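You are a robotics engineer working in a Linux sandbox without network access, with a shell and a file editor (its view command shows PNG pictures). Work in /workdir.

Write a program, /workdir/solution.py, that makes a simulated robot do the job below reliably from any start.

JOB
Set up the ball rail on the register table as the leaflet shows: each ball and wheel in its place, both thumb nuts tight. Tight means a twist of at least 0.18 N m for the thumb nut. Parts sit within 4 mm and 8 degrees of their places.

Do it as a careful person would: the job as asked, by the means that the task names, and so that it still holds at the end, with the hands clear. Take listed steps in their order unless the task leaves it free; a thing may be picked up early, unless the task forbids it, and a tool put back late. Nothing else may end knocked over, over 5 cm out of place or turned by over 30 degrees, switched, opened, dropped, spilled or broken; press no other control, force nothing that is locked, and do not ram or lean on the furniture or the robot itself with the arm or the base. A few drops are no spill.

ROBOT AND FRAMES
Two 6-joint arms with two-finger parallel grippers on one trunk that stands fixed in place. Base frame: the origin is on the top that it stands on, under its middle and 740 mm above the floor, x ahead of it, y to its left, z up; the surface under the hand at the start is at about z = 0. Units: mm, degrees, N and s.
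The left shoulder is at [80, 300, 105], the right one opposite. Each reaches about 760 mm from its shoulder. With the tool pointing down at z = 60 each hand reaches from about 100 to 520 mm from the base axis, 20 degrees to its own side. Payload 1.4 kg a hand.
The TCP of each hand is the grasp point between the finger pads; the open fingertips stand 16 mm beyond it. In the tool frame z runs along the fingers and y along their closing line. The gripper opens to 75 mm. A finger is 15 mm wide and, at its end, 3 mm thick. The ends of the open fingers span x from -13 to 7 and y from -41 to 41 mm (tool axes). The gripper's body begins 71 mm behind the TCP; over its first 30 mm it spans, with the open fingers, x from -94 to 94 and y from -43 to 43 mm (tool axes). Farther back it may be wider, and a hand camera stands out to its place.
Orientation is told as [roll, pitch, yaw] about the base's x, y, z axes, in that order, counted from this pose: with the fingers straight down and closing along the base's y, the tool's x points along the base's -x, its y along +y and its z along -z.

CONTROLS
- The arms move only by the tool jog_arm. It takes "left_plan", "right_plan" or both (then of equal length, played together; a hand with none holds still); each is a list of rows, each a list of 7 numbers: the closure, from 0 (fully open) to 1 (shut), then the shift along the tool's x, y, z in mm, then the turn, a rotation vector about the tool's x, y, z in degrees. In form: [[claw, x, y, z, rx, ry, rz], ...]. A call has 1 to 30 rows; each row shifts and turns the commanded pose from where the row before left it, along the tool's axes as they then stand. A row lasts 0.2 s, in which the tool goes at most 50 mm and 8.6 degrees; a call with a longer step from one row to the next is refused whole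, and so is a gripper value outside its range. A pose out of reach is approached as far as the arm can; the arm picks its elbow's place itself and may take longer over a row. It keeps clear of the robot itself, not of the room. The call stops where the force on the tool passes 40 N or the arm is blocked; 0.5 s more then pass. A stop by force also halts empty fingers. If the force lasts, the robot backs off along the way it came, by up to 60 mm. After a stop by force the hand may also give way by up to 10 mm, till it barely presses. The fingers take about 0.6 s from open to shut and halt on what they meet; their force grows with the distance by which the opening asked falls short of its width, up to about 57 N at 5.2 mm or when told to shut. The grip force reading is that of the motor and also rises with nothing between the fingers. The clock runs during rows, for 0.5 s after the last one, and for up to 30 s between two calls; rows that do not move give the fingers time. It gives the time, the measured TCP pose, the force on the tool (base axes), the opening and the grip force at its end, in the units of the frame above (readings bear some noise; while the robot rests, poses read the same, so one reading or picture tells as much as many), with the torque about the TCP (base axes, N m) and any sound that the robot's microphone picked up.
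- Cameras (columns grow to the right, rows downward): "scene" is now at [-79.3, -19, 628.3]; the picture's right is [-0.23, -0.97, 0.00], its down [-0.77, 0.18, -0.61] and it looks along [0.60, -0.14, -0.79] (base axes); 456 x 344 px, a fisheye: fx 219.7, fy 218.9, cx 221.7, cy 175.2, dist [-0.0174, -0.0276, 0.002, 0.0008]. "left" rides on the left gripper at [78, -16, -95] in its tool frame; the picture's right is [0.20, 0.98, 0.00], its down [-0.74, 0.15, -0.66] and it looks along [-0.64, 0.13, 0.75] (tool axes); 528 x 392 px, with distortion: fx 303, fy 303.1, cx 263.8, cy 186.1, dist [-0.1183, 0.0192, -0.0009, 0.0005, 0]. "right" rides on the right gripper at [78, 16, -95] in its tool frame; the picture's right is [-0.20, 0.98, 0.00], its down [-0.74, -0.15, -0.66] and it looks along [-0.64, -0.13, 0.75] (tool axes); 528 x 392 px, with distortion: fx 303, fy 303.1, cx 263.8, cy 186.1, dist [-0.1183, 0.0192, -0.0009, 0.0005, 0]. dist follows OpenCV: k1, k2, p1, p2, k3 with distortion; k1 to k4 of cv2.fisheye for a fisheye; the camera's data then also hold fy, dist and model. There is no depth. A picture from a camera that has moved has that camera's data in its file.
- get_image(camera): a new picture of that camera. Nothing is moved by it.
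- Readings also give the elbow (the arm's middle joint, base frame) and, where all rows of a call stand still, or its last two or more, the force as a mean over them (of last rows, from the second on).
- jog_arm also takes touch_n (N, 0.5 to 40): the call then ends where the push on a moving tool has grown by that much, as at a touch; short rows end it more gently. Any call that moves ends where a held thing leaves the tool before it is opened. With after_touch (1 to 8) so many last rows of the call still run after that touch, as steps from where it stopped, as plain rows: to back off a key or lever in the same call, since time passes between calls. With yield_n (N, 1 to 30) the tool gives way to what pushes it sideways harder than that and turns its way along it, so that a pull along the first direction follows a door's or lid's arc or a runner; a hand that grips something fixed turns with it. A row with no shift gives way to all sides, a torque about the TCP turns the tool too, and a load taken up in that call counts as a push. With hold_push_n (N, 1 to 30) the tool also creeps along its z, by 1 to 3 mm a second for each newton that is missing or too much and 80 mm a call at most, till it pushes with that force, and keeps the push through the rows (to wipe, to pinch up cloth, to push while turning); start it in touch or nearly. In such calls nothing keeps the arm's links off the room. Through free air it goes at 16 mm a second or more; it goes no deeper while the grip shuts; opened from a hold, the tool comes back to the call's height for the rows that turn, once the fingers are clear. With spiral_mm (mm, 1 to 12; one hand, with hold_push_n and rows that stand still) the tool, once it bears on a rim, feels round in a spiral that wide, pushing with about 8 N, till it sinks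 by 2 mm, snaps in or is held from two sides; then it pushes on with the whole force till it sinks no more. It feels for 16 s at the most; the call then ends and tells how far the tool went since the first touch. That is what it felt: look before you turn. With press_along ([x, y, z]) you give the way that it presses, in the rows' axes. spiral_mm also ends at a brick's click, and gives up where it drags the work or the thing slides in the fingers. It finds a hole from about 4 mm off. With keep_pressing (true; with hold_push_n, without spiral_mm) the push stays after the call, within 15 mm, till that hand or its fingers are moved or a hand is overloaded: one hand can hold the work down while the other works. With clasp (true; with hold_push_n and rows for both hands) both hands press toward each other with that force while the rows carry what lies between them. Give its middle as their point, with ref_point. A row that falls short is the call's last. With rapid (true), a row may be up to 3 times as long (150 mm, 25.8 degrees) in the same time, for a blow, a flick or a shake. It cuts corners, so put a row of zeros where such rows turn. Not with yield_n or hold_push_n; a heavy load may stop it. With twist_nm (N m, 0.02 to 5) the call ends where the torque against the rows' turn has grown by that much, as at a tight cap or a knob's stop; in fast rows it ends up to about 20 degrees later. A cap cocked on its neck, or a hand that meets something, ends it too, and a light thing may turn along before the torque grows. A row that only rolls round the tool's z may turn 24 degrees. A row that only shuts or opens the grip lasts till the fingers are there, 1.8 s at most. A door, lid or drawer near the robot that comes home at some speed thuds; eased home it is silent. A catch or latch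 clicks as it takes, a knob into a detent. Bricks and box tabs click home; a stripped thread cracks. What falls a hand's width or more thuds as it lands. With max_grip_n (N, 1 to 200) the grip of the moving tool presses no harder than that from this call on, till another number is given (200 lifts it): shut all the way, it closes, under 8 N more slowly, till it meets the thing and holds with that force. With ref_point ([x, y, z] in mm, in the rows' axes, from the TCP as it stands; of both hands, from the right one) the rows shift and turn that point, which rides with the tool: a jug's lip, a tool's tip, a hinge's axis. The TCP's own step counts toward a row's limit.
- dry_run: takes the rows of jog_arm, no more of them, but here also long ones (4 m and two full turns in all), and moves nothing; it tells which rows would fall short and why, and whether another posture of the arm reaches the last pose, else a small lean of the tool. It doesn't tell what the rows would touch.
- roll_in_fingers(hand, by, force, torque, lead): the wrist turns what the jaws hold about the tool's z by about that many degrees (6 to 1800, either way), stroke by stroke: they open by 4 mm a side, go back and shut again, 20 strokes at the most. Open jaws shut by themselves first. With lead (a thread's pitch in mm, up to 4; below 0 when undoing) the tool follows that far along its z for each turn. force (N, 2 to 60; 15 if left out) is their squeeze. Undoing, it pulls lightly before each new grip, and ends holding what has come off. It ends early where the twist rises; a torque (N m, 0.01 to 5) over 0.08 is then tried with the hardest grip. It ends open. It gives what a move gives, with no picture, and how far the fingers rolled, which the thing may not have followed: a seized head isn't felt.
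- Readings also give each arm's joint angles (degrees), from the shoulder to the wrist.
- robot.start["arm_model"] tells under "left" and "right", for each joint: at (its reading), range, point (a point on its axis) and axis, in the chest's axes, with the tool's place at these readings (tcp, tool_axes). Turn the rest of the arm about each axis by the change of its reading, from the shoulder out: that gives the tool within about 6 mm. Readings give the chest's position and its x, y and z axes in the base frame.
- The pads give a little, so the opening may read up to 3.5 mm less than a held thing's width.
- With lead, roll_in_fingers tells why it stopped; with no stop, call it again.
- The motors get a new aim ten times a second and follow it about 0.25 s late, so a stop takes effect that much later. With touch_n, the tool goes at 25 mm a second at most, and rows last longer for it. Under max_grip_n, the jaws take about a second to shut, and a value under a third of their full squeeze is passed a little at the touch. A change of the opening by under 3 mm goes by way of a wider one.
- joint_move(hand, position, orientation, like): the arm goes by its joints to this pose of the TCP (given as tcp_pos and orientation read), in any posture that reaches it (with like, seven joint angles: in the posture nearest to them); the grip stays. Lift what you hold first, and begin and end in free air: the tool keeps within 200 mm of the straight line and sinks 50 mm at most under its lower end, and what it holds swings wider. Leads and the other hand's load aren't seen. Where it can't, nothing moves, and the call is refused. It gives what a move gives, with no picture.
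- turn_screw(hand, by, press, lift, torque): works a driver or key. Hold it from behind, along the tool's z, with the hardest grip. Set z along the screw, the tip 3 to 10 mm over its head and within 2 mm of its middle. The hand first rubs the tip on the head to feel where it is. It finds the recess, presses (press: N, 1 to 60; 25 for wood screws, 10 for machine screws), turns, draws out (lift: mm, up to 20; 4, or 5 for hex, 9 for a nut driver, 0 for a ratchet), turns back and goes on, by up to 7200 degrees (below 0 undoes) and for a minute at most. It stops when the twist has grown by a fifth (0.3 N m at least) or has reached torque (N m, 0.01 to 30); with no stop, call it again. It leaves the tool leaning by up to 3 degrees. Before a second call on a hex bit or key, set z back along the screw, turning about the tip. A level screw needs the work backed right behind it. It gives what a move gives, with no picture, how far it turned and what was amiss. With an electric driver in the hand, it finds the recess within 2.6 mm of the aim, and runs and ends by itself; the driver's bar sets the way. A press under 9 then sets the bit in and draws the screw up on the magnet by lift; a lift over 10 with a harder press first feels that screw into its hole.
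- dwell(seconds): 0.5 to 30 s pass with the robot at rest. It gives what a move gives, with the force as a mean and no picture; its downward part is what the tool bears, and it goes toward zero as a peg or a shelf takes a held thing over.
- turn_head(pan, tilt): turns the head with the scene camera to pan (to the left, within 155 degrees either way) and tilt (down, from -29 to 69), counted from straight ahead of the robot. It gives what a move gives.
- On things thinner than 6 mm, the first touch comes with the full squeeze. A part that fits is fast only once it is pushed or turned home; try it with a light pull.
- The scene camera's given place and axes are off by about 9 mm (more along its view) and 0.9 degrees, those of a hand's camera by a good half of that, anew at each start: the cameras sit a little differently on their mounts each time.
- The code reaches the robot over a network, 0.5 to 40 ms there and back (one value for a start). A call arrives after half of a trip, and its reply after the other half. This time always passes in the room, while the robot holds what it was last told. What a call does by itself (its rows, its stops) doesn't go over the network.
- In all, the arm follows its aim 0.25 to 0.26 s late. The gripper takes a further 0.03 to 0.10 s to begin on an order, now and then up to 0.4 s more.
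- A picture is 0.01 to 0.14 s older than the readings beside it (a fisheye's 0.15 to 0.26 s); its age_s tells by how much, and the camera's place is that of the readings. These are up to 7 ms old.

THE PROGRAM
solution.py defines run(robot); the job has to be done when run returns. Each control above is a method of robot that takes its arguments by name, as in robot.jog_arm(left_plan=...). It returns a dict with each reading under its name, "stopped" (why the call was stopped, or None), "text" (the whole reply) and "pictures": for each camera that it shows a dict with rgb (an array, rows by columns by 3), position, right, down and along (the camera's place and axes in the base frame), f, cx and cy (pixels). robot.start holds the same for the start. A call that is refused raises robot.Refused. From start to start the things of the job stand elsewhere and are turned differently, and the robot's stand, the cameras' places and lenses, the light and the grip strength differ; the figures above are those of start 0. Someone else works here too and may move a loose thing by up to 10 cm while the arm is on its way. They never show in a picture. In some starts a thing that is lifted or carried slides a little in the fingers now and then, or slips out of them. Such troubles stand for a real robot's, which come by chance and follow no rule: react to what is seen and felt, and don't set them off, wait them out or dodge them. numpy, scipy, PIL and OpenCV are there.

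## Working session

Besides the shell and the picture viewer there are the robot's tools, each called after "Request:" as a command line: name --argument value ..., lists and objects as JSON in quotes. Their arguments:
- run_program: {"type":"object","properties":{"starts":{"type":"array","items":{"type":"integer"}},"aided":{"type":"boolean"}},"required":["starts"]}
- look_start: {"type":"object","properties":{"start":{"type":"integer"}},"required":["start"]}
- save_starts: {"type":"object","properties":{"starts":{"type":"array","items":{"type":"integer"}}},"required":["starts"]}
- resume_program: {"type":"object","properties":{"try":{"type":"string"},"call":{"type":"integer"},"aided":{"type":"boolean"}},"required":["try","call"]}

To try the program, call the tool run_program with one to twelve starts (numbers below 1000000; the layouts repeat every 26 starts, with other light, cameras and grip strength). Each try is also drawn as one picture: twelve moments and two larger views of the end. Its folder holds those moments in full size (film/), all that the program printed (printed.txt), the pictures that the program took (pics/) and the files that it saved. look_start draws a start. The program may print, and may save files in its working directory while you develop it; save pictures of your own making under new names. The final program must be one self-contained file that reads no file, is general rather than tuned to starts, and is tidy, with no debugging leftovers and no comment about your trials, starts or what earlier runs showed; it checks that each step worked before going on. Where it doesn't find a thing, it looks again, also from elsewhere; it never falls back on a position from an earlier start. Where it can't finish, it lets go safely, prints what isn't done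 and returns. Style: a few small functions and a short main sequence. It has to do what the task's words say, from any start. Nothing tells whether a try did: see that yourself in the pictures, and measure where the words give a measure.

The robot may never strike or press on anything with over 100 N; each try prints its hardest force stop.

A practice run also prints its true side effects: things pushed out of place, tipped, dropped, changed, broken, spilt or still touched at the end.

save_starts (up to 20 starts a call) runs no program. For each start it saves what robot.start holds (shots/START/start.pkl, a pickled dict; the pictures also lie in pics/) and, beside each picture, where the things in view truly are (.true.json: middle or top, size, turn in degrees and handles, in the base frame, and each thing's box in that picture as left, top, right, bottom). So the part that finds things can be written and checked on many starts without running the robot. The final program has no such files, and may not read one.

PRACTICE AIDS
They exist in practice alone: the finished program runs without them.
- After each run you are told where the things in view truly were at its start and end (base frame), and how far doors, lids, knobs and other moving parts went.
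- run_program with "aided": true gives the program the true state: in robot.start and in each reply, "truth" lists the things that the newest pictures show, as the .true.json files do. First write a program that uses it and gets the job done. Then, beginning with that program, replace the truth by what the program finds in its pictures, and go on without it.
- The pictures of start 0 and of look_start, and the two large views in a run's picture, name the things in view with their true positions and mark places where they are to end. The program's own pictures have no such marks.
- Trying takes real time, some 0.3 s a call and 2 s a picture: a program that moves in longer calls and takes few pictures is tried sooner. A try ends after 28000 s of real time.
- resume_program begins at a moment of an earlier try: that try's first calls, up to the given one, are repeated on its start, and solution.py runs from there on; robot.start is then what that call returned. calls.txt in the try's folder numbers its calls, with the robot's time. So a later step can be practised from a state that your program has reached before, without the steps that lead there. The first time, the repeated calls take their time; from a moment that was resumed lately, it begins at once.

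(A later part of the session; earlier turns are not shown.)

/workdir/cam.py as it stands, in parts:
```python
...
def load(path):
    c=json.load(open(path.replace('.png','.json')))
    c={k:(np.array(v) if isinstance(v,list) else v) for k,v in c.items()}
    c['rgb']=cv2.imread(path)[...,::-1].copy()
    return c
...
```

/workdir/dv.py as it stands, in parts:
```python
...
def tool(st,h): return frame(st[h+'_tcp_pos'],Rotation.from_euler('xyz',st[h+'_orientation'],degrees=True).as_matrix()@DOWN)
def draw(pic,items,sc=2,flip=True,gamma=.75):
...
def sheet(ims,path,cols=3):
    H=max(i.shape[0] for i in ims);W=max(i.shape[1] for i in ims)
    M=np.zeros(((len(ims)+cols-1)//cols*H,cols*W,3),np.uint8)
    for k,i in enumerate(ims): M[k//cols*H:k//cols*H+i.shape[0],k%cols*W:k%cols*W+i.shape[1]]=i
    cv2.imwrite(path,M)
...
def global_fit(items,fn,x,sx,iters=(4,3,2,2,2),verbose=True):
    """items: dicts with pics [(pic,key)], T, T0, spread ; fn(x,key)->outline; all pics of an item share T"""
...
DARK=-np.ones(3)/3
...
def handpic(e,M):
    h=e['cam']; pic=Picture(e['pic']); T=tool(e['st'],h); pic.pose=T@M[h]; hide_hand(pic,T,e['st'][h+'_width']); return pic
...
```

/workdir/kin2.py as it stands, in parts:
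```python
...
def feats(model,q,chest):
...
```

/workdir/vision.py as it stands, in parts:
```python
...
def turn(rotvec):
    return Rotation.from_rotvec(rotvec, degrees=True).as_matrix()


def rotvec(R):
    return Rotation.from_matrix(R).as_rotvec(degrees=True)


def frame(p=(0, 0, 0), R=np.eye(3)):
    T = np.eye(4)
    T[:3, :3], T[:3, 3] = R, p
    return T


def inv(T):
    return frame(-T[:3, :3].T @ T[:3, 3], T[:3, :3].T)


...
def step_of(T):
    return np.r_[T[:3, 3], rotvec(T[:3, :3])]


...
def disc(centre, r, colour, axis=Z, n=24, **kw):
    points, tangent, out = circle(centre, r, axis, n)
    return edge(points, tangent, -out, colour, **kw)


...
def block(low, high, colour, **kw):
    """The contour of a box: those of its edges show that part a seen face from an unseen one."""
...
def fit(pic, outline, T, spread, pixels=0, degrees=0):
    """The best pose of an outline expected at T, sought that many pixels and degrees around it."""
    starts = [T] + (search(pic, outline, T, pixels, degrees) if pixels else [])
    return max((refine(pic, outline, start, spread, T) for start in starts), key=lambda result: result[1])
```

```bash
cd /workdir && cat devlib.py && cat solution.py && cat kin1.py kin2.py tab3.py
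```

```text
import numpy as np, pickle, time
from scipy.spatial.transform import Rotation as Rot
R0=np.diag([-1.,1,-1])
def ori(o): return Rot.from_euler('xyz',o,degrees=True).as_matrix()@R0
def eul(R): return Rot.from_matrix(R@R0).as_euler('xyz',degrees=True)
def rv(v): return Rot.from_rotvec(v,degrees=True).as_matrix()
def lg(R): return Rot.from_matrix(R).as_rotvec(degrees=True)
def pose(yaw,lean=0,leandir=None):
    d=np.radians(yaw if leandir is None else leandir)
    return rv(-lean*np.array([-np.sin(d),np.cos(d),0]))@rv([0,0,yaw])@R0
class Dev:
    def __init__(s,robot):
        s.robot=robot; s.st=dict(robot.start); s.log=[]; s.claw={'left':0,'right':0}; s.n=0
    def meas(s,h): return np.array(s.st[h+'_tcp_pos']),ori(s.st[h+'_orientation'])
    def call(s,name,**kw):
        r=getattr(s.robot,name)(**kw); s.st.update({k:v for k,v in r.items() if k!='pictures'}); s.n+=1
        return r
    def jog(s,h,rows,**kw):
        r=s.call('jog_arm',**{h+'_plan':[[float(x) for x in row] for row in rows]},**kw)
        for l in r['text'].split('\n'):
            if 'reach' in l or 'stop' in l or 'sound' in l or 'heard' in l: print('   !',l)
        return r
    def rel(s,h,dp,drv=(0,0,0),step=30,**kw):
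        p0,R=s.meas(h); dp=np.array(dp,float); drv=np.array(drv,float)
        n=int(max(np.linalg.norm(dp)/step,np.linalg.norm(drv)/7))+1
        rows=[]
        for i in range(n):
            rows.append([s.claw[h],*(R.T@dp/n),*(drv/n)]); R=R@rv(drv/n)
        return s.jog(h,rows,**kw)
    def go(s,h,p,R,n=1,**kw):
        for i in range(n):
            p0,Ra=s.meas(h)
            r=s.rel(h,np.array(p)-p0,lg(Ra.T@R),**kw)
            p1,R1=s.meas(h)
            print(s.n,h,np.round(p,1),'err',np.round(p1-p,1),np.round(lg(R1@R.T),1),r['stopped'],r[h+'_ft_force'],r[h+'_joint angles'])
        return r
    def pic(s,c,tag=''):
        r=s.robot.get_image(camera=c); s.n+=1
        s.log.append(dict(tag=tag,cam=c,pic=r['pictures'][c],st={k:v for k,v in s.st.items() if k!='pictures'},truth=r.get('truth')))
        return r['pictures'][c]
    def save(s): pickle.dump(s.log,open('log.pkl','wb'))
import sys; sys.path.insert(0,'/workdir')
from devlib import *
def run(robot):
    t0=time.time()
    d=Dev(robot)
    try:
        for h,s in (('left',1),('right',-1)):
            d.go(h,[300,s*330,110],pose(0),1)
            d.go(h,[330,s*420,110],pose(0),1)
            for c in (0,0.3,0.55,0.7,0.85,1.0,0):
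                d.claw[h]=c; d.jog(h,[[c,0,0,0,0,0,0]]); d.pic(h,f'claw{c}'); print(c,d.st[h+'_width'],d.st[h+'_grip_force'])
            d.go(h,[300,s*300,110],pose(0),1)
        # each hand looks at the other
        d.go('right',[260,-100,110],pose(90),2); d.claw['right']=0.5
        d.go('left',[260,90,100],pose(-90,25),2); d.pic('left','other')
        d.go('right',[260,-100,110],pose(45),2); d.pic('left','other')
        d.go('right',[260,-100,110],pose(0),2); d.pic('left','other')
        d.claw['right']=0
        d.go('left',[260,250,100],pose(-60),1)
        # roll about the tool's axis over the table
        for yaw in (-30,0,30,60,90,120,140,90,30):
            d.go('right',[255,-140,120],pose(yaw),1); d.pic('right','roll')
        # small steps
        d.go('right',[255,-40,80],pose(90),2); d.pic('right','step')
        for dp in [(0.5,0,0)]*4+[(-0.5,0,0)]*4+[(0,0.5,0)]*4+[(0,-0.5,0)]*4+[(0,0,0)]*3+[(0,0,-2)]*3+[(0,0,2)]*3:
            d.rel('right',dp); print(dp,d.st['right_tcp_pos'],d.st['right_orientation'],d.st['right_ft_force'],d.st['time']); d.pic('right','step')
    finally:
        d.save(); print('real',time.time()-t0)
from dv import *
from scipy.optimize import least_squares
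items,x,Ms=pickle.load(open('tab_items3.pkl','rb'))
J=[0,1,3,4,5,6]
def fk(model,q,chest):
    T=frame(chest); out=[]
    for j in J:
        p,a=np.array(model['point'][j]),unit(np.array(model['axis'][j]))
        out.append((apply(T,p),T[:3,:3]@a))
        R=turn(a*(q[j]-model['at'][j])); T=T@frame(p-R@p,R)
    return T@frame(model['tcp'],Rotation.from_matrix(np.array(model['tool_axes']).T).as_matrix()),out
if __name__=='__main__':
  for run,s in (('004_start0',0),('005_start1',1)):
    st=pickle.load(open(f'shots/{s}/start.pkl','rb'))
    for h in ('right','left'):
        I=[i for i in items if i['run']==run and i['e']['cam']==h]
        if len(I)<5: continue
        model=st['arm_model'][h]
        data=[]
        for it in I:
            q=np.array(it['e']['st'][h+'_joint angles']); Tr=tool(it['e']['st'],h)
            Tt=it['T0']@inv(it['T'])@Tr
            F,ax=fk(model,q,st['chest position'])
            # joint deltas that explain it
            Jm=np.array([np.r_[np.cross(a,F[:3,3]-p)*np.pi/180,a] for p,a in ax]).T
            d=np.r_[Tt[:3,3]-Tr[:3,3],rotvec(Tt[:3,:3]@Tr[:3,:3].T)]
            print(h,q[J],'fk',step_of(inv(F)@Tr)[:3],'d',d,'dq',np.linalg.solve(Jm,d))
            data.append((q,Tr,Tt))
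        def res(v):
            r=[]
            for q,Tr,Tt in data:
                qq=q.copy(); qq[J]+=v[:6]
                Tp=fk(model,qq,st['chest position'])[0]@inv(fk(model,q,st['chest position'])[0])@Tr@nudge(v[6:12])
                r.append(np.r_[Tt[:3,3]-Tp[:3,3],rotvec(Tt[:3,:3]@Tp[:3,:3].T)*4])
            return np.r_[np.ravel(r),v[:6]/3,v[6:9]/.7,v[9:]/.3]
        s_=least_squares(res,np.zeros(12)); print(s_.x); print(s_.fun[:-12].reshape(-1,6)/[1,1,1,4,4,4])
from dv import *
items,x,Ms=pickle.load(open('tab_items3.pkl','rb'))
J=[0,1,3,4,5,6]
def chain(model,q,chest):
    T=frame(chest); out=[]
    for j in J:
        p,a=np.array(model['point'][j]),unit(np.array(model['axis'][j]))
        out.append((apply(T,p),T[:3,:3]@a,T[:3,:3]))
        R=turn(a*(q[j]-model['at'][j])); T=T@frame(p-R@p,R)
    return T@frame(model['tcp'],Rotation.from_matrix(np.array(model['tool_axes']).T).as_matrix()),out
def feats(model,q,chest):
    F,ax=chain(model,q,chest); t=F[:3,3]; cols={}
    rot=lambda p,a: np.r_[np.cross(a,t-p)*np.pi/180,a]
    hand=t-F[:3,2]*130
    for k,(p,a,R) in enumerate(ax):
        cols[f'off{k}']=rot(p,a)
        cols[f'sag{k}']=rot(p,a)*(np.cross(hand-p,-Z)@a)/300
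        for i in range(3):
            cols[f'tilt{k}{i}']=rot(p,R[:,i]); cols[f'len{k}{i}']=np.r_[R[:,i],0,0,0]
    for i in range(3):
        cols[f'tooltilt{i}']=rot(t,F[:3,i]); cols[f'toollen{i}']=np.r_[F[:3,i],0,0,0]
    return cols
if __name__=='__main__':
  sets=[]
  for run,s in (('004_start0',0),('005_start1',1)):
    st=pickle.load(open(f'shots/{s}/start.pkl','rb')); h='right'
    D=[];Fs=[]
    for it in [i for i in items if i['run']==run and i['e']['cam']==h]:
        q=np.array(it['e']['st'][h+'_joint angles']); Tr=tool(it['e']['st'],h); Tt=it['T0']@inv(it['T'])@Tr
        D.append(np.r_[Tt[:3,3]-Tr[:3,3],rotvec(Tt[:3,:3]@Tr[:3,:3].T)]); c=feats(st['arm_model'][h],q,st['chest position']); Fs.append(np.array(list(c.values())).T)
    sets.append((np.array(D),np.array(Fs)))
  names=list(c)
  def test(pr):
    sd=np.array([next((v for k,v in pr.items() if n.startswith(k)),1e-4) for n in names]); W=1/np.array([.5,.5,.5,.15,.15,.2])
    for D,Fs in sets:
        A=(Fs*W[:,None]*sd); b=D*W; loo=[]
        for k in range(len(D)):
            m=np.arange(len(D))!=k; a=A[m].reshape(-1,len(sd)); w=np.linalg.solve(a.T@a+np.eye(len(sd)),a.T@b[m].ravel()); loo.append(D[k]-Fs[k]@(w*sd))
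        print(pr,'loo rms',np.sqrt(np.mean(np.square(loo),0)),{n:round(float(v),1) for n,v in zip(names,w*sd) if abs(v)>.5})
  test(dict(off=2,toollen=.7,tooltilt=.3))
  test(dict(off=2,sag=1,toollen=.7,tooltilt=.3))
  test(dict(off=2,sag=1,len0=4,toollen=.7,tooltilt=.3))
  test(dict(off=2,sag=1,len0=4,tilt0=.7,toollen=.7,tooltilt=.3))
  test(dict(off=2,sag=1,tilt=.5,len=1.5,toollen=.7,tooltilt=.3))
from dv import *
RED=np.array([1,-.7,-.3]); STEEL=np.array([-.5,-.5,1])*2; LIGHT=-DARK; PALE=np.array([1.5,-1.2,0])
P=dict(z=14,sy=114.5,sw=13.85,sl=3,ax=-40.8,a0=169.6,a1=131,a2=99.8,aw=4.1,ah=11.9,bx0=-47.8,bx1=27.7,by=197.8,br=3.9,bz=1,wr=8.7,wz=2,x0=-59.8,x1=49.7,yl=210,sr=3,sx=0,gx=45.6,gz=5.5,zb=1.5,
 hx0=-124,hx1=-92,hz=9,l0=107,l1=223,r0=-246,r1=-88,wx0=78,wx1=118,wy0=-231,wy1=-91,whz=15,ox=0,oy=0,rr=11,rg=11)
names=list(P)
def table(x,key=None):
    globals().update(zip(names,x))
    parts=[line((sx+s*sw,-200,z),(sx+s*sw,200,z),-s*X,DARK) for s in (1,-1)]
    parts+=[polygon([(ax,a2,z),(ax+ah,a1,z),(ax+aw,a1,z),(ax+aw,a0,z),(ax-aw,a0,z),(ax-aw,a1,z),(ax-ah,a1,z)],RED,spacing=1.5)]
    for bx in (bx0,bx1):
        for s in (1,-1): parts.append(drum((bx,s*by,z),(bx,s*by,z+bz),br,DARK,n=14)[:28])
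    for s in (1,-1):
        parts.append(drum((0,s*sy,z),(0,s*sy,z+wz),wr,STEEL,n=24,weight=.3)[:48])
        parts.append(rod((0,s*sy,20),(0,s*sy,48),sr,STEEL,weight=.2))
    c=[(x0,-yl),(x1,-yl),(x1,yl),(x0,yl)]; m=unit(np.array([1,0,.5]))
    for a,b in zip(c,c[1:]+c[:1]):
        a,b=np.array([*a,0.]),np.array([*b,0.]); inw=np.cross(Z,unit(b-a)); back=inw[0]<-.5
        parts.append(line(a+(z-sl)*Z+sl*inw,b+(z-sl)*Z+sl*inw,inw-Z,PALE,4.03,radius=sl,faces=(m if back else Z,-inw),weight=.5))
        parts.append(line(a+(sl+zb)*Z+sl*inw,b+(sl+zb)*Z+sl*inw,inw+Z,PALE,4.03,radius=sl,faces=(-Z,-inw),weight=.2))
    parts.append(line((gx,-195,z+gz),(gx,195,z+gz),-X-Z,PALE,4,faces=(Z,m),weight=.3))
    if key is not None:
        parts+=[block((hx0,l0,0),(hx1,l1,hz),PALE,weight=.5,spacing=2.513),block((hx0,r0,0),(hx1,r1,hz),PALE,weight=.5,spacing=2.513),block((wx0,wy0,0),(wx1,wy1,whz),PALE,weight=.5,spacing=2.513)]
        for y,col,r in ((167,-1,rg),(83,1,rr),(-144,1,rr),(-228,1,rr),(-270,-1,rg)):
            parts.append(ball_outline(np.array([-108+ox,y+40+oy,16]),np.array(key),col*np.array([1,-1,0]),r,weight=2))
    return np.concatenate(parts)
x=list(P.values())
if __name__=='__main__':
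    items,_,Ms=pickle.load(open('tab_items2.pkl','rb'))
    for rep in range(2):
        for it in items:
            pic=it['pics'][0][0]; key=tuple((inv(it['T'])@pic.pose)[:3,3]); o=table(x,key)
            it['T'],it['sh']=max((refine(pic,o,it['T']@frame((0,0,14))@frame(R=turn([0,a,0]))@frame((0,0,-14)),[30,30,30,3,3,3],it['T0'],(7,5,4,2.5,2)) for a in (-9,-6,-3,0,3,6,9)),key=lambda r:r[1])
            it['pics']=[(pic,tuple((inv(it['T'])@pic.pose)[:3,3]))]
        x=global_fit(items,table,x,[3]*len(x),(4,3,3,2,2,2),False)
        print({n:round(float(v),2) for n,v in zip(names,x)})
    for it in items: print(it['e']['cam'],step_of(inv(it['T0'])@it['T']),round(it['sh'],2))
    pickle.dump((items,x,Ms),open('tab_items3.pkl','wb'))
```

```bash
cd /workdir && python3 -c "
import pickle
L=pickle.load(open('runs/004_start0/log.pkl','rb'))
for i,e in enumerate(L): print(i,e['tag'],e['cam'],e['st'].get(e['cam']+'_tcp_pos'),e['st'].get(e['cam']+'_orientation'))
"; ls runs/004_start0/pics | head -80; cat shots/0/pics/*scene*.true.json | head -c 5000; cat mont.py crop.py cam.py
```

```text
0  scene None None
1  right [328.5, -374.8, 110.4] [-0.1, 0.0, 0.1]
2  right [329.0, -374.8, 58.8] [0.3, 0.4, 0.2]
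3  right [409.8, -371.2, 60.0] [-0.2, 0.0, -0.1]
4  right [429.9, -371.2, 58.8] [0.0, -0.1, 59.9]
5  right [299.4, -375.2, 70.4] [-0.2, -0.1, -60.2]
6  right [269.9, -250.2, 110.6] [0.0, -0.2, 0.0]
7  right [250.1, -150.8, 110.4] [-0.1, 0.0, 0.0]
8  right [250.2, -149.9, 109.3] [-0.1, -0.1, 45.0]
9  right [250.1, -150.5, 110.9] [0.0, -0.1, 90.1]
10  right [249.6, -150.5, 70.1] [-0.1, -0.2, 90.2]
11  right [249.7, -39.7, 99.3] [0.1, 0.2, 90.1]
12  right [249.7, -41.2, 53.9] [0.1, 0.2, 90.0]
13  right [250.6, 40.9, 69.8] [0.1, -5.0, 89.8]
14  right [249.5, -100.9, 100.9] [0.0, 0.0, 0.1]
15  right [218.7, -151.1, 70.4] [-0.1, -20.1, -0.1]
16  right [345.4, -199.3, 79.6] [0.2, 0.2, 0.0]
17  right [345.4, -199.6, 80.1] [0.0, 0.2, 90.0]
18  right [197.8, -200.7, 99.7] [0.1, 0.0, 60.2]
19  right [149.9, -189.0, 70.1] [0.3, 0.4, 59.9]
20  right [247.3, -331.0, 109.0] [0.0, 0.5, 0.0]
21  left [299.2, 240.0, 109.7] [0.0, 0.1, 0.0]
22  left [370.9, 240.1, 51.1] [0.0, -0.2, 0.0]
23  left [346.3, 149.4, 71.7] [-0.4, -0.3, -0.1]
24  left [345.7, 98.9, 89.8] [-0.1, 0.0, -45.1]
25  left [248.8, 81.0, 109.8] [-0.2, 0.0, -90.0]
26  left [250.1, -0.6, 100.4] [0.3, 0.0, -90.2]
27  left [229.3, 110.3, 78.8] [0.2, -0.2, 0.1]
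28  left [150.4, 125.4, 69.8] [-0.1, -0.2, -59.8]
29  left [149.3, 125.6, 69.5] [-0.1, 0.2, -90.2]
30  left [250.4, 299.4, 110.3] [0.0, -0.3, 0.0]
31  scene None None
000_left.json
000_left.png
000_right.json
000_right.png
000_scene.json
000_scene.png
002_scene.json
002_scene.png
005_right.json
005_right.png
008_right.json
008_right.png
012_right.json
012_right.png
015_right.json
015_right.png
019_right.json
019_right.png
022_right.json
022_right.png
026_right.json
026_right.png
029_right.json
029_right.png
033_right.json
033_right.png
036_right.json
036_right.png
039_right.json
039_right.png
043_right.json
043_right.png
046_right.json
046_right.png
050_right.json
050_right.png
053_right.json
053_right.png
056_right.json
056_right.png
060_right.json
060_right.png
063_right.json
063_right.png
066_right.json
066_right.png
070_right.json
070_right.png
073_left.json
073_left.png
077_left.json
077_left.png
080_left.json
080_left.png
084_left.json
084_left.png
087_left.json
087_left.png
090_left.json
090_left.png
094_left.json
094_left.png
097_left.json
097_left.png
101_left.json
101_left.png
104_left.json
104_left.png
105_scene.json
105_scene.png
{"time_s": 0.0, "things": [{"name": "ball rail", "centre": [288.0, -379.0, 13.0], "size": [358.0, 34.0, 26.0], "yaw": 4.0, "tilt": 0, "foot_top_z": [0.0, 26.0], "box": [270, 151, 302, 207]}, {"name": "keeper bar", "centre": [285.0, 240.0, 15.0], "size": [256.0, 30.0, 6.0], "yaw": 0.0, "tilt": 0, "foot_top_z": [12.0, 18.0], "box": [114, 188, 133, 256]}, {"name": "steel ball", "centre": [147.0, 125.0, 16.0], "size": [22.0, 22.0, 22.0], "yaw": -90.0, "tilt": 0, "foot_top_z": [5.0, 27.0], "box": [155, 250, 162, 257]}, {"name": "glass ball", "centre": [147.0, 167.0, 16.0], "size": [22.0, 22.0, 22.0], "yaw": -90.0, "tilt": 0, "foot_top_z":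 [5.0, 27.0], "box": [141, 251, 150, 258]}, {"name": "rubber wheel", "centre": [353.0, -241.0, 22.0], "size": [44.0, 36.0, 44.0], "yaw": -90.0, "tilt": 2, "foot_top_z": [-1.0, 45.0], "box": [248, 174, 261, 183]}, {"name": "brush wheel", "centre": [353.0, -161.0, 22.0], "size": [44.0, 36.0, 44.0], "yaw": -90.0, "tilt": 2, "foot_top_z": [-1.0, 45.0], "box": [227, 177, 239, 187]}, {"name": "thumb nut", "centre": [349.0, 155.0, 13.0], "size": [28.0, 27.0, 26.0], "yaw": -157.0, "tilt": 0, "foot_top_z": [0.0, 26.0], "handles": [[349.0, 155.0, 20.0]], "box": [141, 195, 150, 205]}, {"name": "thumb nut", "centre": [358.0, 62.0, 13.0], "size": [28.0, 27.0, 26.0], "yaw": 164.0, "tilt": 0, "foot_top_z": [0.0, 26.0], "handles": [[358.0, 62.0, 20.0]], "box": [167, 189, 175, 198]}, {"name": "orange ink can", "centre": [595.0, 285.0, 46.0], "size": [119.0, 119.0, 92.0], "yaw": -80.0, "tilt": 0, "foot_top_z": [0.0, 92.0], "box": [101, 134, 132, 169]}, {"name": "colour strip", "centre": [220.0, 375.0, 14.0], "size": [165.0, 50.0, 3.0], "yaw": 0.0, "tilt": 0, "foot_top_z": [12.0, 15.0], "box": [82, 217, 100, 250]}, {"name": "post nut", "centre": [345.0, 485.0, 12.0], "size": [24.0, 23.0, 23.0], "yaw": -180.0, "tilt": 0, "foot_top_z": [0.0, 23.0], "handles": [[345.0, 485.0, 17.0]]}, {"name": "green ink can", "centre": [585.0, 420.0, 46.0], "size": [119.0, 119.0, 92.0], "yaw": -87.0, "tilt": 0, "foot_top_z": [0.0, 92.0], "box": [72, 145, 103, 176]}, {"name": "leaflet", "centre": [515.0, -30.0, 133.0], "size": [420.0, 193.0, 265.0], "yaw": -96.0, "tilt": 0, "foot_top_z": [0.0, 265.0], "box": [122, 92, 248, 183]}, {"name": "colour strip", "centre": [220.0, 525.0, 14.0], "size": [121.0, 50.0, 3.0], "yaw": 0.0, "tilt": 0, "foot_top_z": [12.0, 15.0], "box": [47, 228, 67, 262]}, {"name": "front cover",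 "centre": [220.0, 600.0, 14.0], "size": [88.0, 50.0, 3.0], "yaw": 0.0, "tilt": 0, "foot_top_z": [12.0, 15.0], "box": [36, 230, 56, 259]}]}import sys,cv2,numpy as np
# usage: mont.py out cols scale flip files...
out,cols,sc,flip=sys.argv[1],int(sys.argv[2]),float(sys.argv[3]),int(sys.argv[4])
ims=[]
for f in sys.argv[5:]:
    im=cv2.imread(f)
    if flip and 'scene' not in f: im=im[::-1,::-1].copy()
    im=cv2.resize(im,None,fx=sc,fy=sc,interpolation=cv2.INTER_CUBIC if sc>=1 else cv2.INTER_AREA)
    cv2.putText(im,f.split('/')[-1][:-4] if 'shots' not in f else f.split('/')[1],(3,14),0,0.5,(0,255,255),1)
    ims.append(im)
H=max(i.shape[0] for i in ims);W=max(i.shape[1] for i in ims)
rows=(len(ims)+cols-1)//cols
M=np.zeros((rows*H,cols*W,3),np.uint8)
for k,i in enumerate(ims): M[k//cols*H:k//cols*H+i.shape[0],k%cols*W:k%cols*W+i.shape[1]]=i
cv2.imwrite(out,M)
import sys,cv2,numpy as np
# crop.py out cols scale gamma  file:x0:y0:w:h ...   (coordinates in the 180-degree-turned picture)
out,cols,sc,g=sys.argv[1],int(sys.argv[2]),float(sys.argv[3]),float(sys.argv[4])
ims=[]
for a in sys.argv[5:]:
    f,x,y,w,h=a.split(':'); x,y,w,h=map(int,(x,y,w,h))
    im=cv2.imread(f)
    if 'scene' not in f: im=im[::-1,::-1]
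    im=im[y:y+h,x:x+w]
    im=(255*(im/255.)**g).astype(np.uint8)
    im=cv2.resize(im,None,fx=sc,fy=sc,interpolation=cv2.INTER_CUBIC)
    for u in range((x//20+1)*20,x+w,20): cv2.putText(im,str(u),(int((u-x+.5)*sc)-10,10),0,0.35,(0,255,255),1); cv2.line(im,(int((u-x+.5)*sc),12),(int((u-x+.5)*sc),18),(0,255,255))
    for u in range((y//20+1)*20,y+h,20): cv2.putText(im,str(u),(8,int((u-y+.5)*sc)+4),0,0.35,(0,255,255),1); cv2.line(im,(0,int((u-y+.5)*sc)),(6,int((u-y+.5)*sc)),(0,255,255))
    ims.append(im)
H=max(i.shape[0] for i in ims);W=max(i.shape[1] for i in ims)
rows=(len(ims)+cols-1)//cols
M=np.zeros((rows*H,cols*W,3),np.uint8)
for k,i in enumerate(ims): M[k//cols*H:k//cols*H+i.shape[0],k%cols*W:k%cols*W+i.shape[1]]=i
cv2.imwrite(out,M)
import numpy as np, cv2, json, pickle
def load(path):
    c=json.load(open(path.replace('.png','.json')))
    c={k:(np.array(v) if isinstance(v,list) else v) for k,v in c.items()}
    c['rgb']=cv2.imread(path)[...,::-1].copy()
    return c
def project(c,P):
    P=np.asarray(P,float)
    q=(P-c['position'])@np.array([c['right'],c['down'],c['along']]).T
    x,y,z=q[...,0],q[...,1],q[...,2]
    d=c['dist']
    if c['model']=='fisheye':
        r=np.hypot(x,y)+1e-9; t=np.arctan2(r,z)
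        s=t*(1+d[0]*t**2+d[1]*t**4+d[2]*t**6+d[3]*t**8)/r
        u,v=x*s,y*s
    else:
        a,b=x/z,y/z; r2=a*a+b*b; k=1+d[0]*r2+d[1]*r2**2+d[4]*r2**3
        u=a*k+2*d[2]*a*b+d[3]*(r2+2*a*a); v=b*k+d[2]*(r2+2*b*b)+2*d[3]*a*b
    return np.stack([c['f']*u+c['cx'],c['fy']*v+c['cy']],-1)
def top(c,x0,x1,y0,y1,z,res=1.0):
    xs=np.arange(x1,x0,-res); ys=np.arange(y1,y0,-res)
    X,Y=np.meshgrid(xs,ys,indexing='ij')
    uv=project(c,np.stack([X,Y,np.full_like(X,z)],-1)).astype(np.float32)
    return cv2.remap(c['rgb'],uv[...,0],uv[...,1],cv2.INTER_CUBIC)
```

View /workdir/start0/pics/000_scene.png

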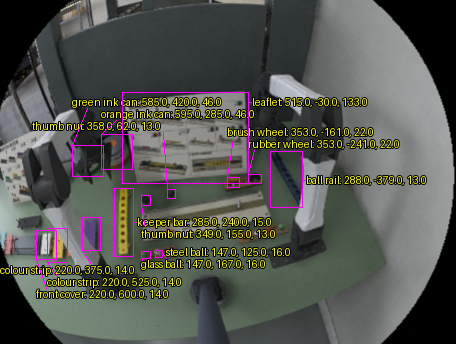

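```bash
cd /workdir && P=runs/004_start0/pics; python3 mont.py v/a.png 2 1.8 1 $P/005_right.png $P/008_right.png $P/012_right.png $P/015_right.png
```

```text
(no output)
```

View /workdir/v/a.png

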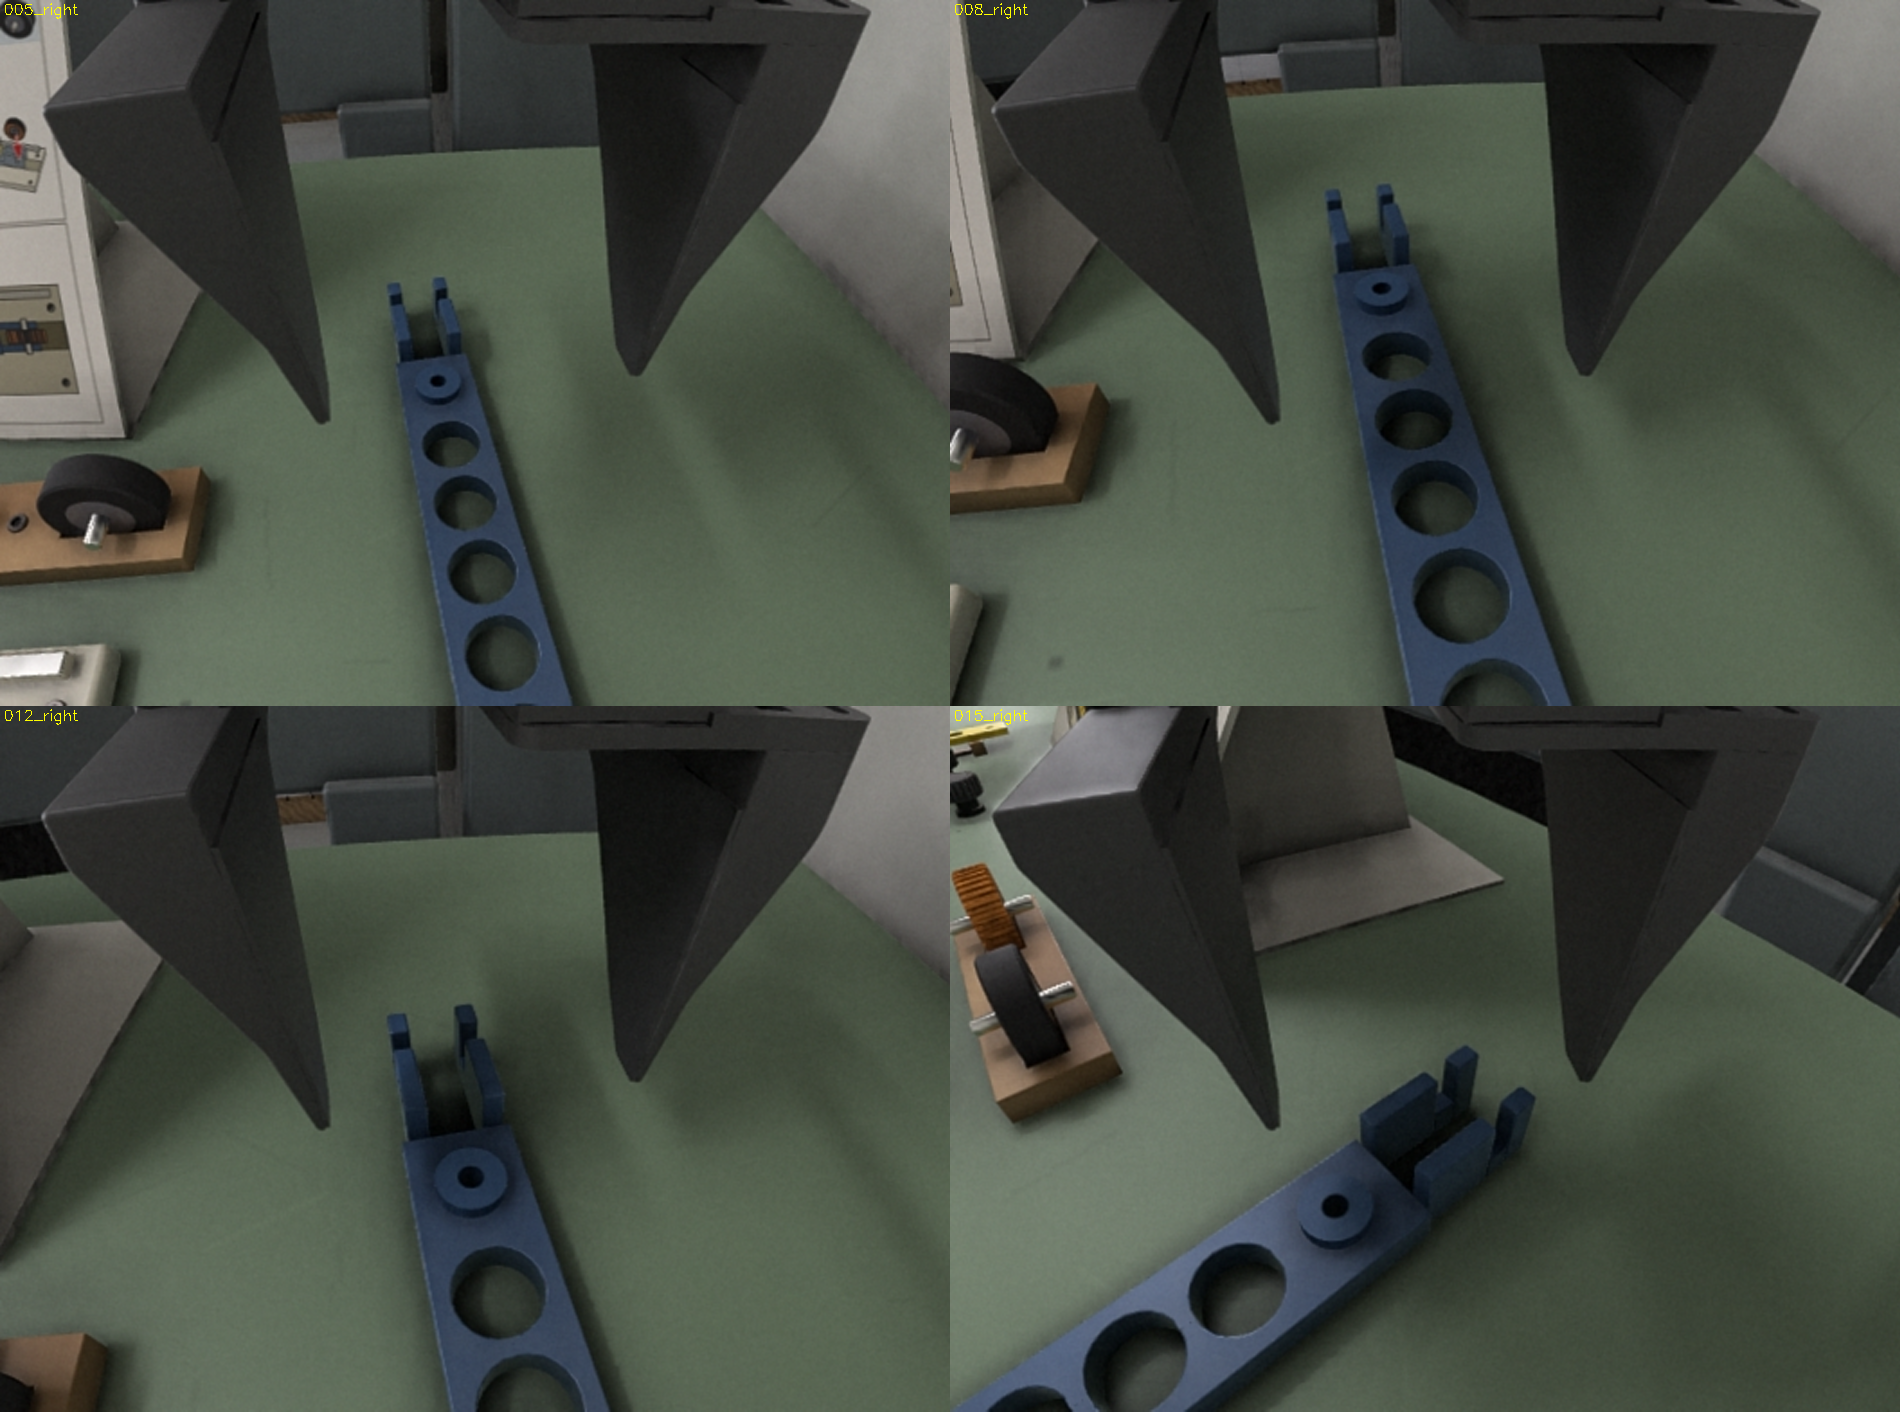

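```bash
cd /workdir && P=runs/004_start0/pics; python3 mont.py v/a.png 3 1.25 1 $P/019_right.png $P/056_right.png $P/060_right.png $P/073_left.png $P/077_left.png $P/080_left.png $P/084_left.png $P/094_left.png $P/070_right.png
```

```text
(no output)
```

View /workdir/v/a.png

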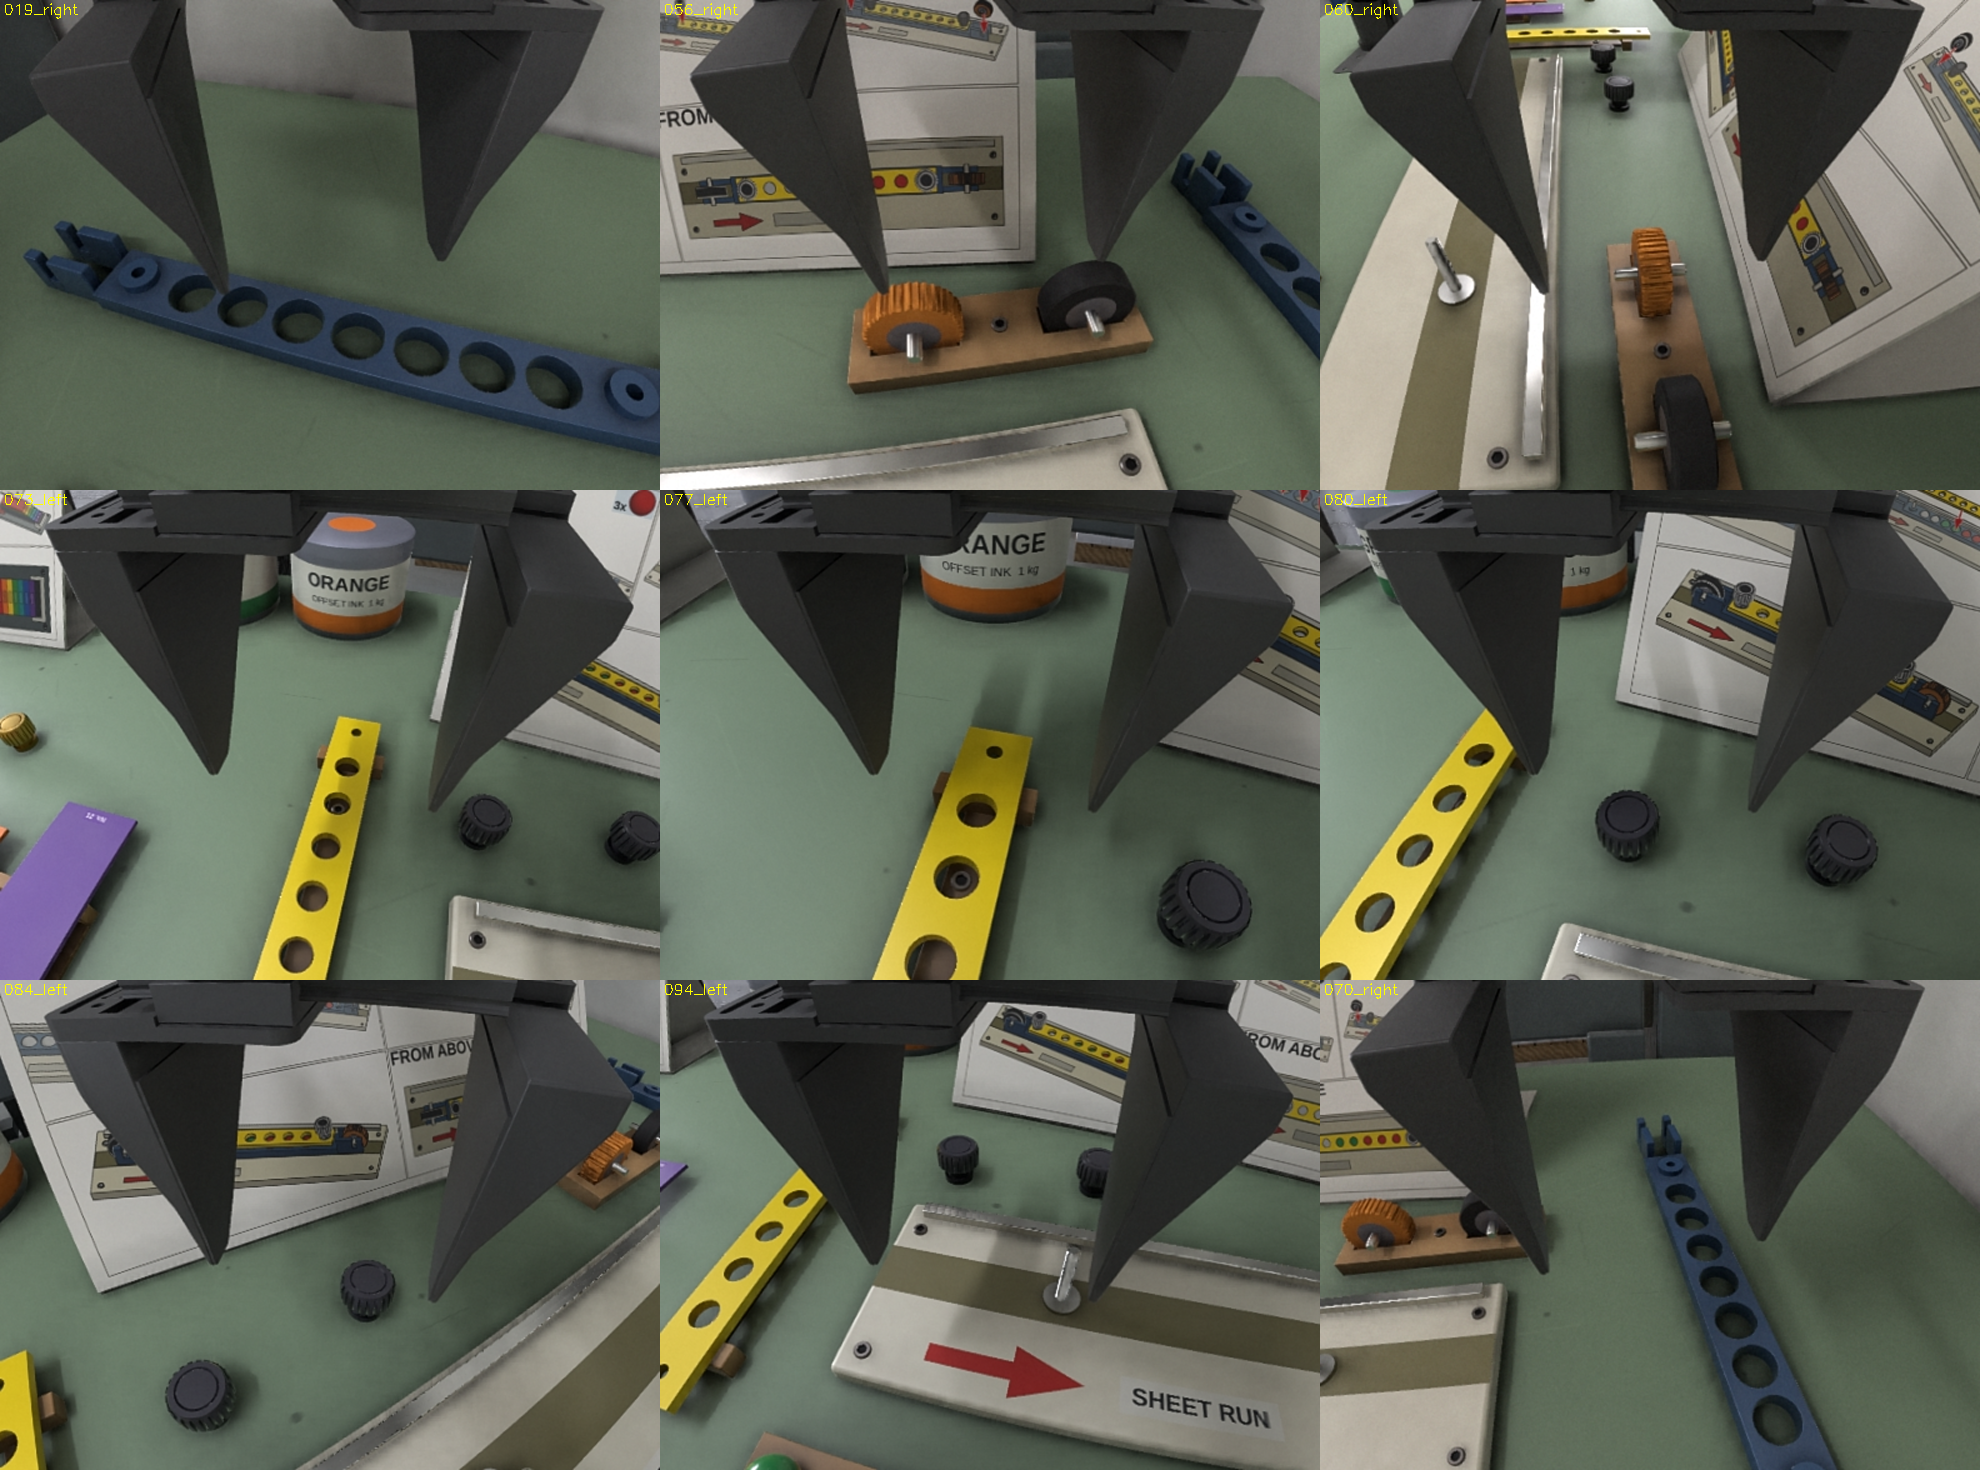

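```bash
cd /workdir && cat > parts0.py <<'EOF'
from dv import *
import kin2
L=pickle.load(open('runs/004_start0/log.pkl','rb'))
items,x,Ms=pickle.load(open('tab_items3.pkl','rb'))
st0=pickle.load(open('shots/0/start.pkl','rb'))
M=Ms['004_start0'] if '004_start0' in Ms else Ms
pr=dict(off=2,sag=1,len0=6,tilt0=.7,toollen=.7,tooltilt=.3)
def calib(h):
    D=[];Fs=[]
    for it in [i for i in items if i['run']=='004_start0' and i['e']['cam']==h]:
        q=np.array(it['e']['st'][h+'_joint angles']); Tr=tool(it['e']['st'],h); Tt=it['T0']@inv(it['T'])@Tr
        D.append(np.r_[Tt[:3,3]-Tr[:3,3],rotvec(Tt[:3,:3]@Tr[:3,:3].T)]); c=kin2.feats(st0['arm_model'][h],q,st0['chest position']); Fs.append(np.array(list(c.values())).T)
    names=list(c); D=np.array(D); Fs=np.array(Fs)
    sd=np.array([next((v for k,v in pr.items() if n.startswith(k)),1e-4) for n in names]); W=1/np.array([.5,.5,.5,.15,.15,.2])
    a=(Fs*W[:,None]*sd).reshape(-1,len(sd)); w=np.linalg.solve(a.T@a+np.eye(len(sd)),a.T@(D*W).ravel())*sd
    return w
Wc={h:calib(h) for h in ('left','right')}
def truepic(k):
    e=L[k]; h=e['cam']; pic=handpic(e,M); Tr=tool(e['st'],h)
    d=np.array(list(kin2.feats(st0['arm_model'][h],np.array(e['st'][h+'_joint angles']),st0['chest position']).values())).T@Wc[h]
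    Tt=frame(Tr[:3,3]+d[:3],turn(d[3:])@Tr[:3,:3]); pic.pose=Tt@M[h]; return pic
EOF
cat > rail0.py <<'EOF'
from parts0 import *
BLUE=np.array([0,-1,1.]); LIGHT=-DARK
P=dict(bx=130,by=17,bz=12,pr=12,pp=28,br=11,bh=16,hr=3.5,hx=115,f0=130,f1=163,f2=171,f3=179,fi=9,fo=15,fz=26,fb=2,z0=0)
names=list(P)
def rail(x,key=None):
    g=dict(zip(names,x)); globals().update(g)
    parts=[block((-bx,-by,z0),(bx,by,bz),BLUE,spacing=2.513)]
    parts=[o[np.abs(o[:,1,0])>.5] for o in parts]
    for k in range(-3,4): parts.append(disc((k*pp,0,bz),pr,DARK,n=28))
    for s in (1,-1):
        parts.append(disc((s*hx,0,bh),hr,DARK,n=14))
        parts.append(disc((s*hx,0,bh),br,LIGHT,n=24,weight=.3))
        for t in (1,-1):
            for a,b in ((f0,f1),(f2,f3)):
                lo,hi=np.sort([[s*a,t*fi,fb],[s*b,t*fo,fz]],0)
                parts.append(block(lo,hi,BLUE,spacing=1.513,weight=.7))
    return np.concatenate(parts)
x=list(P.values())
if __name__=='__main__':
    T0=frame((288,-379,0),turn([0,0,4.0])); its=[]
    o=rail(x)
    for k in (1,2,3,4,5,20):
        pic=truepic(k); T,sh=fit(pic,o,T0,[8,8,3,1,1,2],24,3); print(k,step_of(inv(T0)@T),sh)
        its.append(dict(pics=[(pic,None)],T=T,T0=T0,spread=[8,8,3,1,1,2]))
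    x=global_fit(its,rail,x,[3]*(len(x)-1)+[.01],(7,7,5,4,3,3,2,2,2),False)
    print({n:round(float(v),2) for n,v in zip(names,x)})
    for i in its: print(step_of(inv(T0)@i['T']))
    sheet([draw(i['pics'][0][0],[(rail(x),i['T'])],1.8) for i in its[1:5]],'v/a.png',2)
EOF
python3 rail0.py
```

```text
1 [ 0.31 -0.56 -1.67 -0.33  0.21 -0.  ] 0.7652030342731103
2 [-0.13  0.27 -1.47 -0.4   0.17  0.14] 0.7209018812363889
3 [ 0.2   0.74 -1.14 -0.58  0.5   0.18] 0.5927364686864626
4 [-0.48 -0.23 -1.35 -0.55  0.51  0.48] 0.5583265115839031
5 [-0.71 -0.15 -1.09  0.79  0.32  0.04] 0.7226347162867757
20 [-0.9  -0.83 -2.07  0.35  0.58 -0.02] 0.7869442031889923
sd [3.   0.1  0.14 0.07 0.16 0.08 0.17 0.04 0.65 0.79 0.92 0.98 1.02 0.07 0.09 0.22 0.25 0.01]
{'bx': 130.0, 'by': 16.99, 'bz': 11.19, 'pr': 11.89, 'pp': 28.05, 'br': 10.02, 'bh': 16.46, 'hr': 3.52, 'hx': 115.09, 'f0': 130.23, 'f1': 160.89, 'f2': 170.18, 'f3': 178.84, 'fi': 8.59, 'fo': 14.77, 'fz': 24.97, 'fb': -0.05, 'z0': 0.0}
[ 0.15 -0.52 -0.66 -0.39  0.17  0.01]
[-0.21  0.27 -0.57 -0.54  0.17  0.16]
[ 0.06  0.7  -0.45 -0.37  0.29  0.24]
[-0.57 -0.22 -0.59 -0.09  0.37  0.4 ]
[-0.64  0.01 -0.08  0.4   0.36  0.  ]
[-1.14 -0.59 -0.79  0.14  0.8  -0.11]
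```

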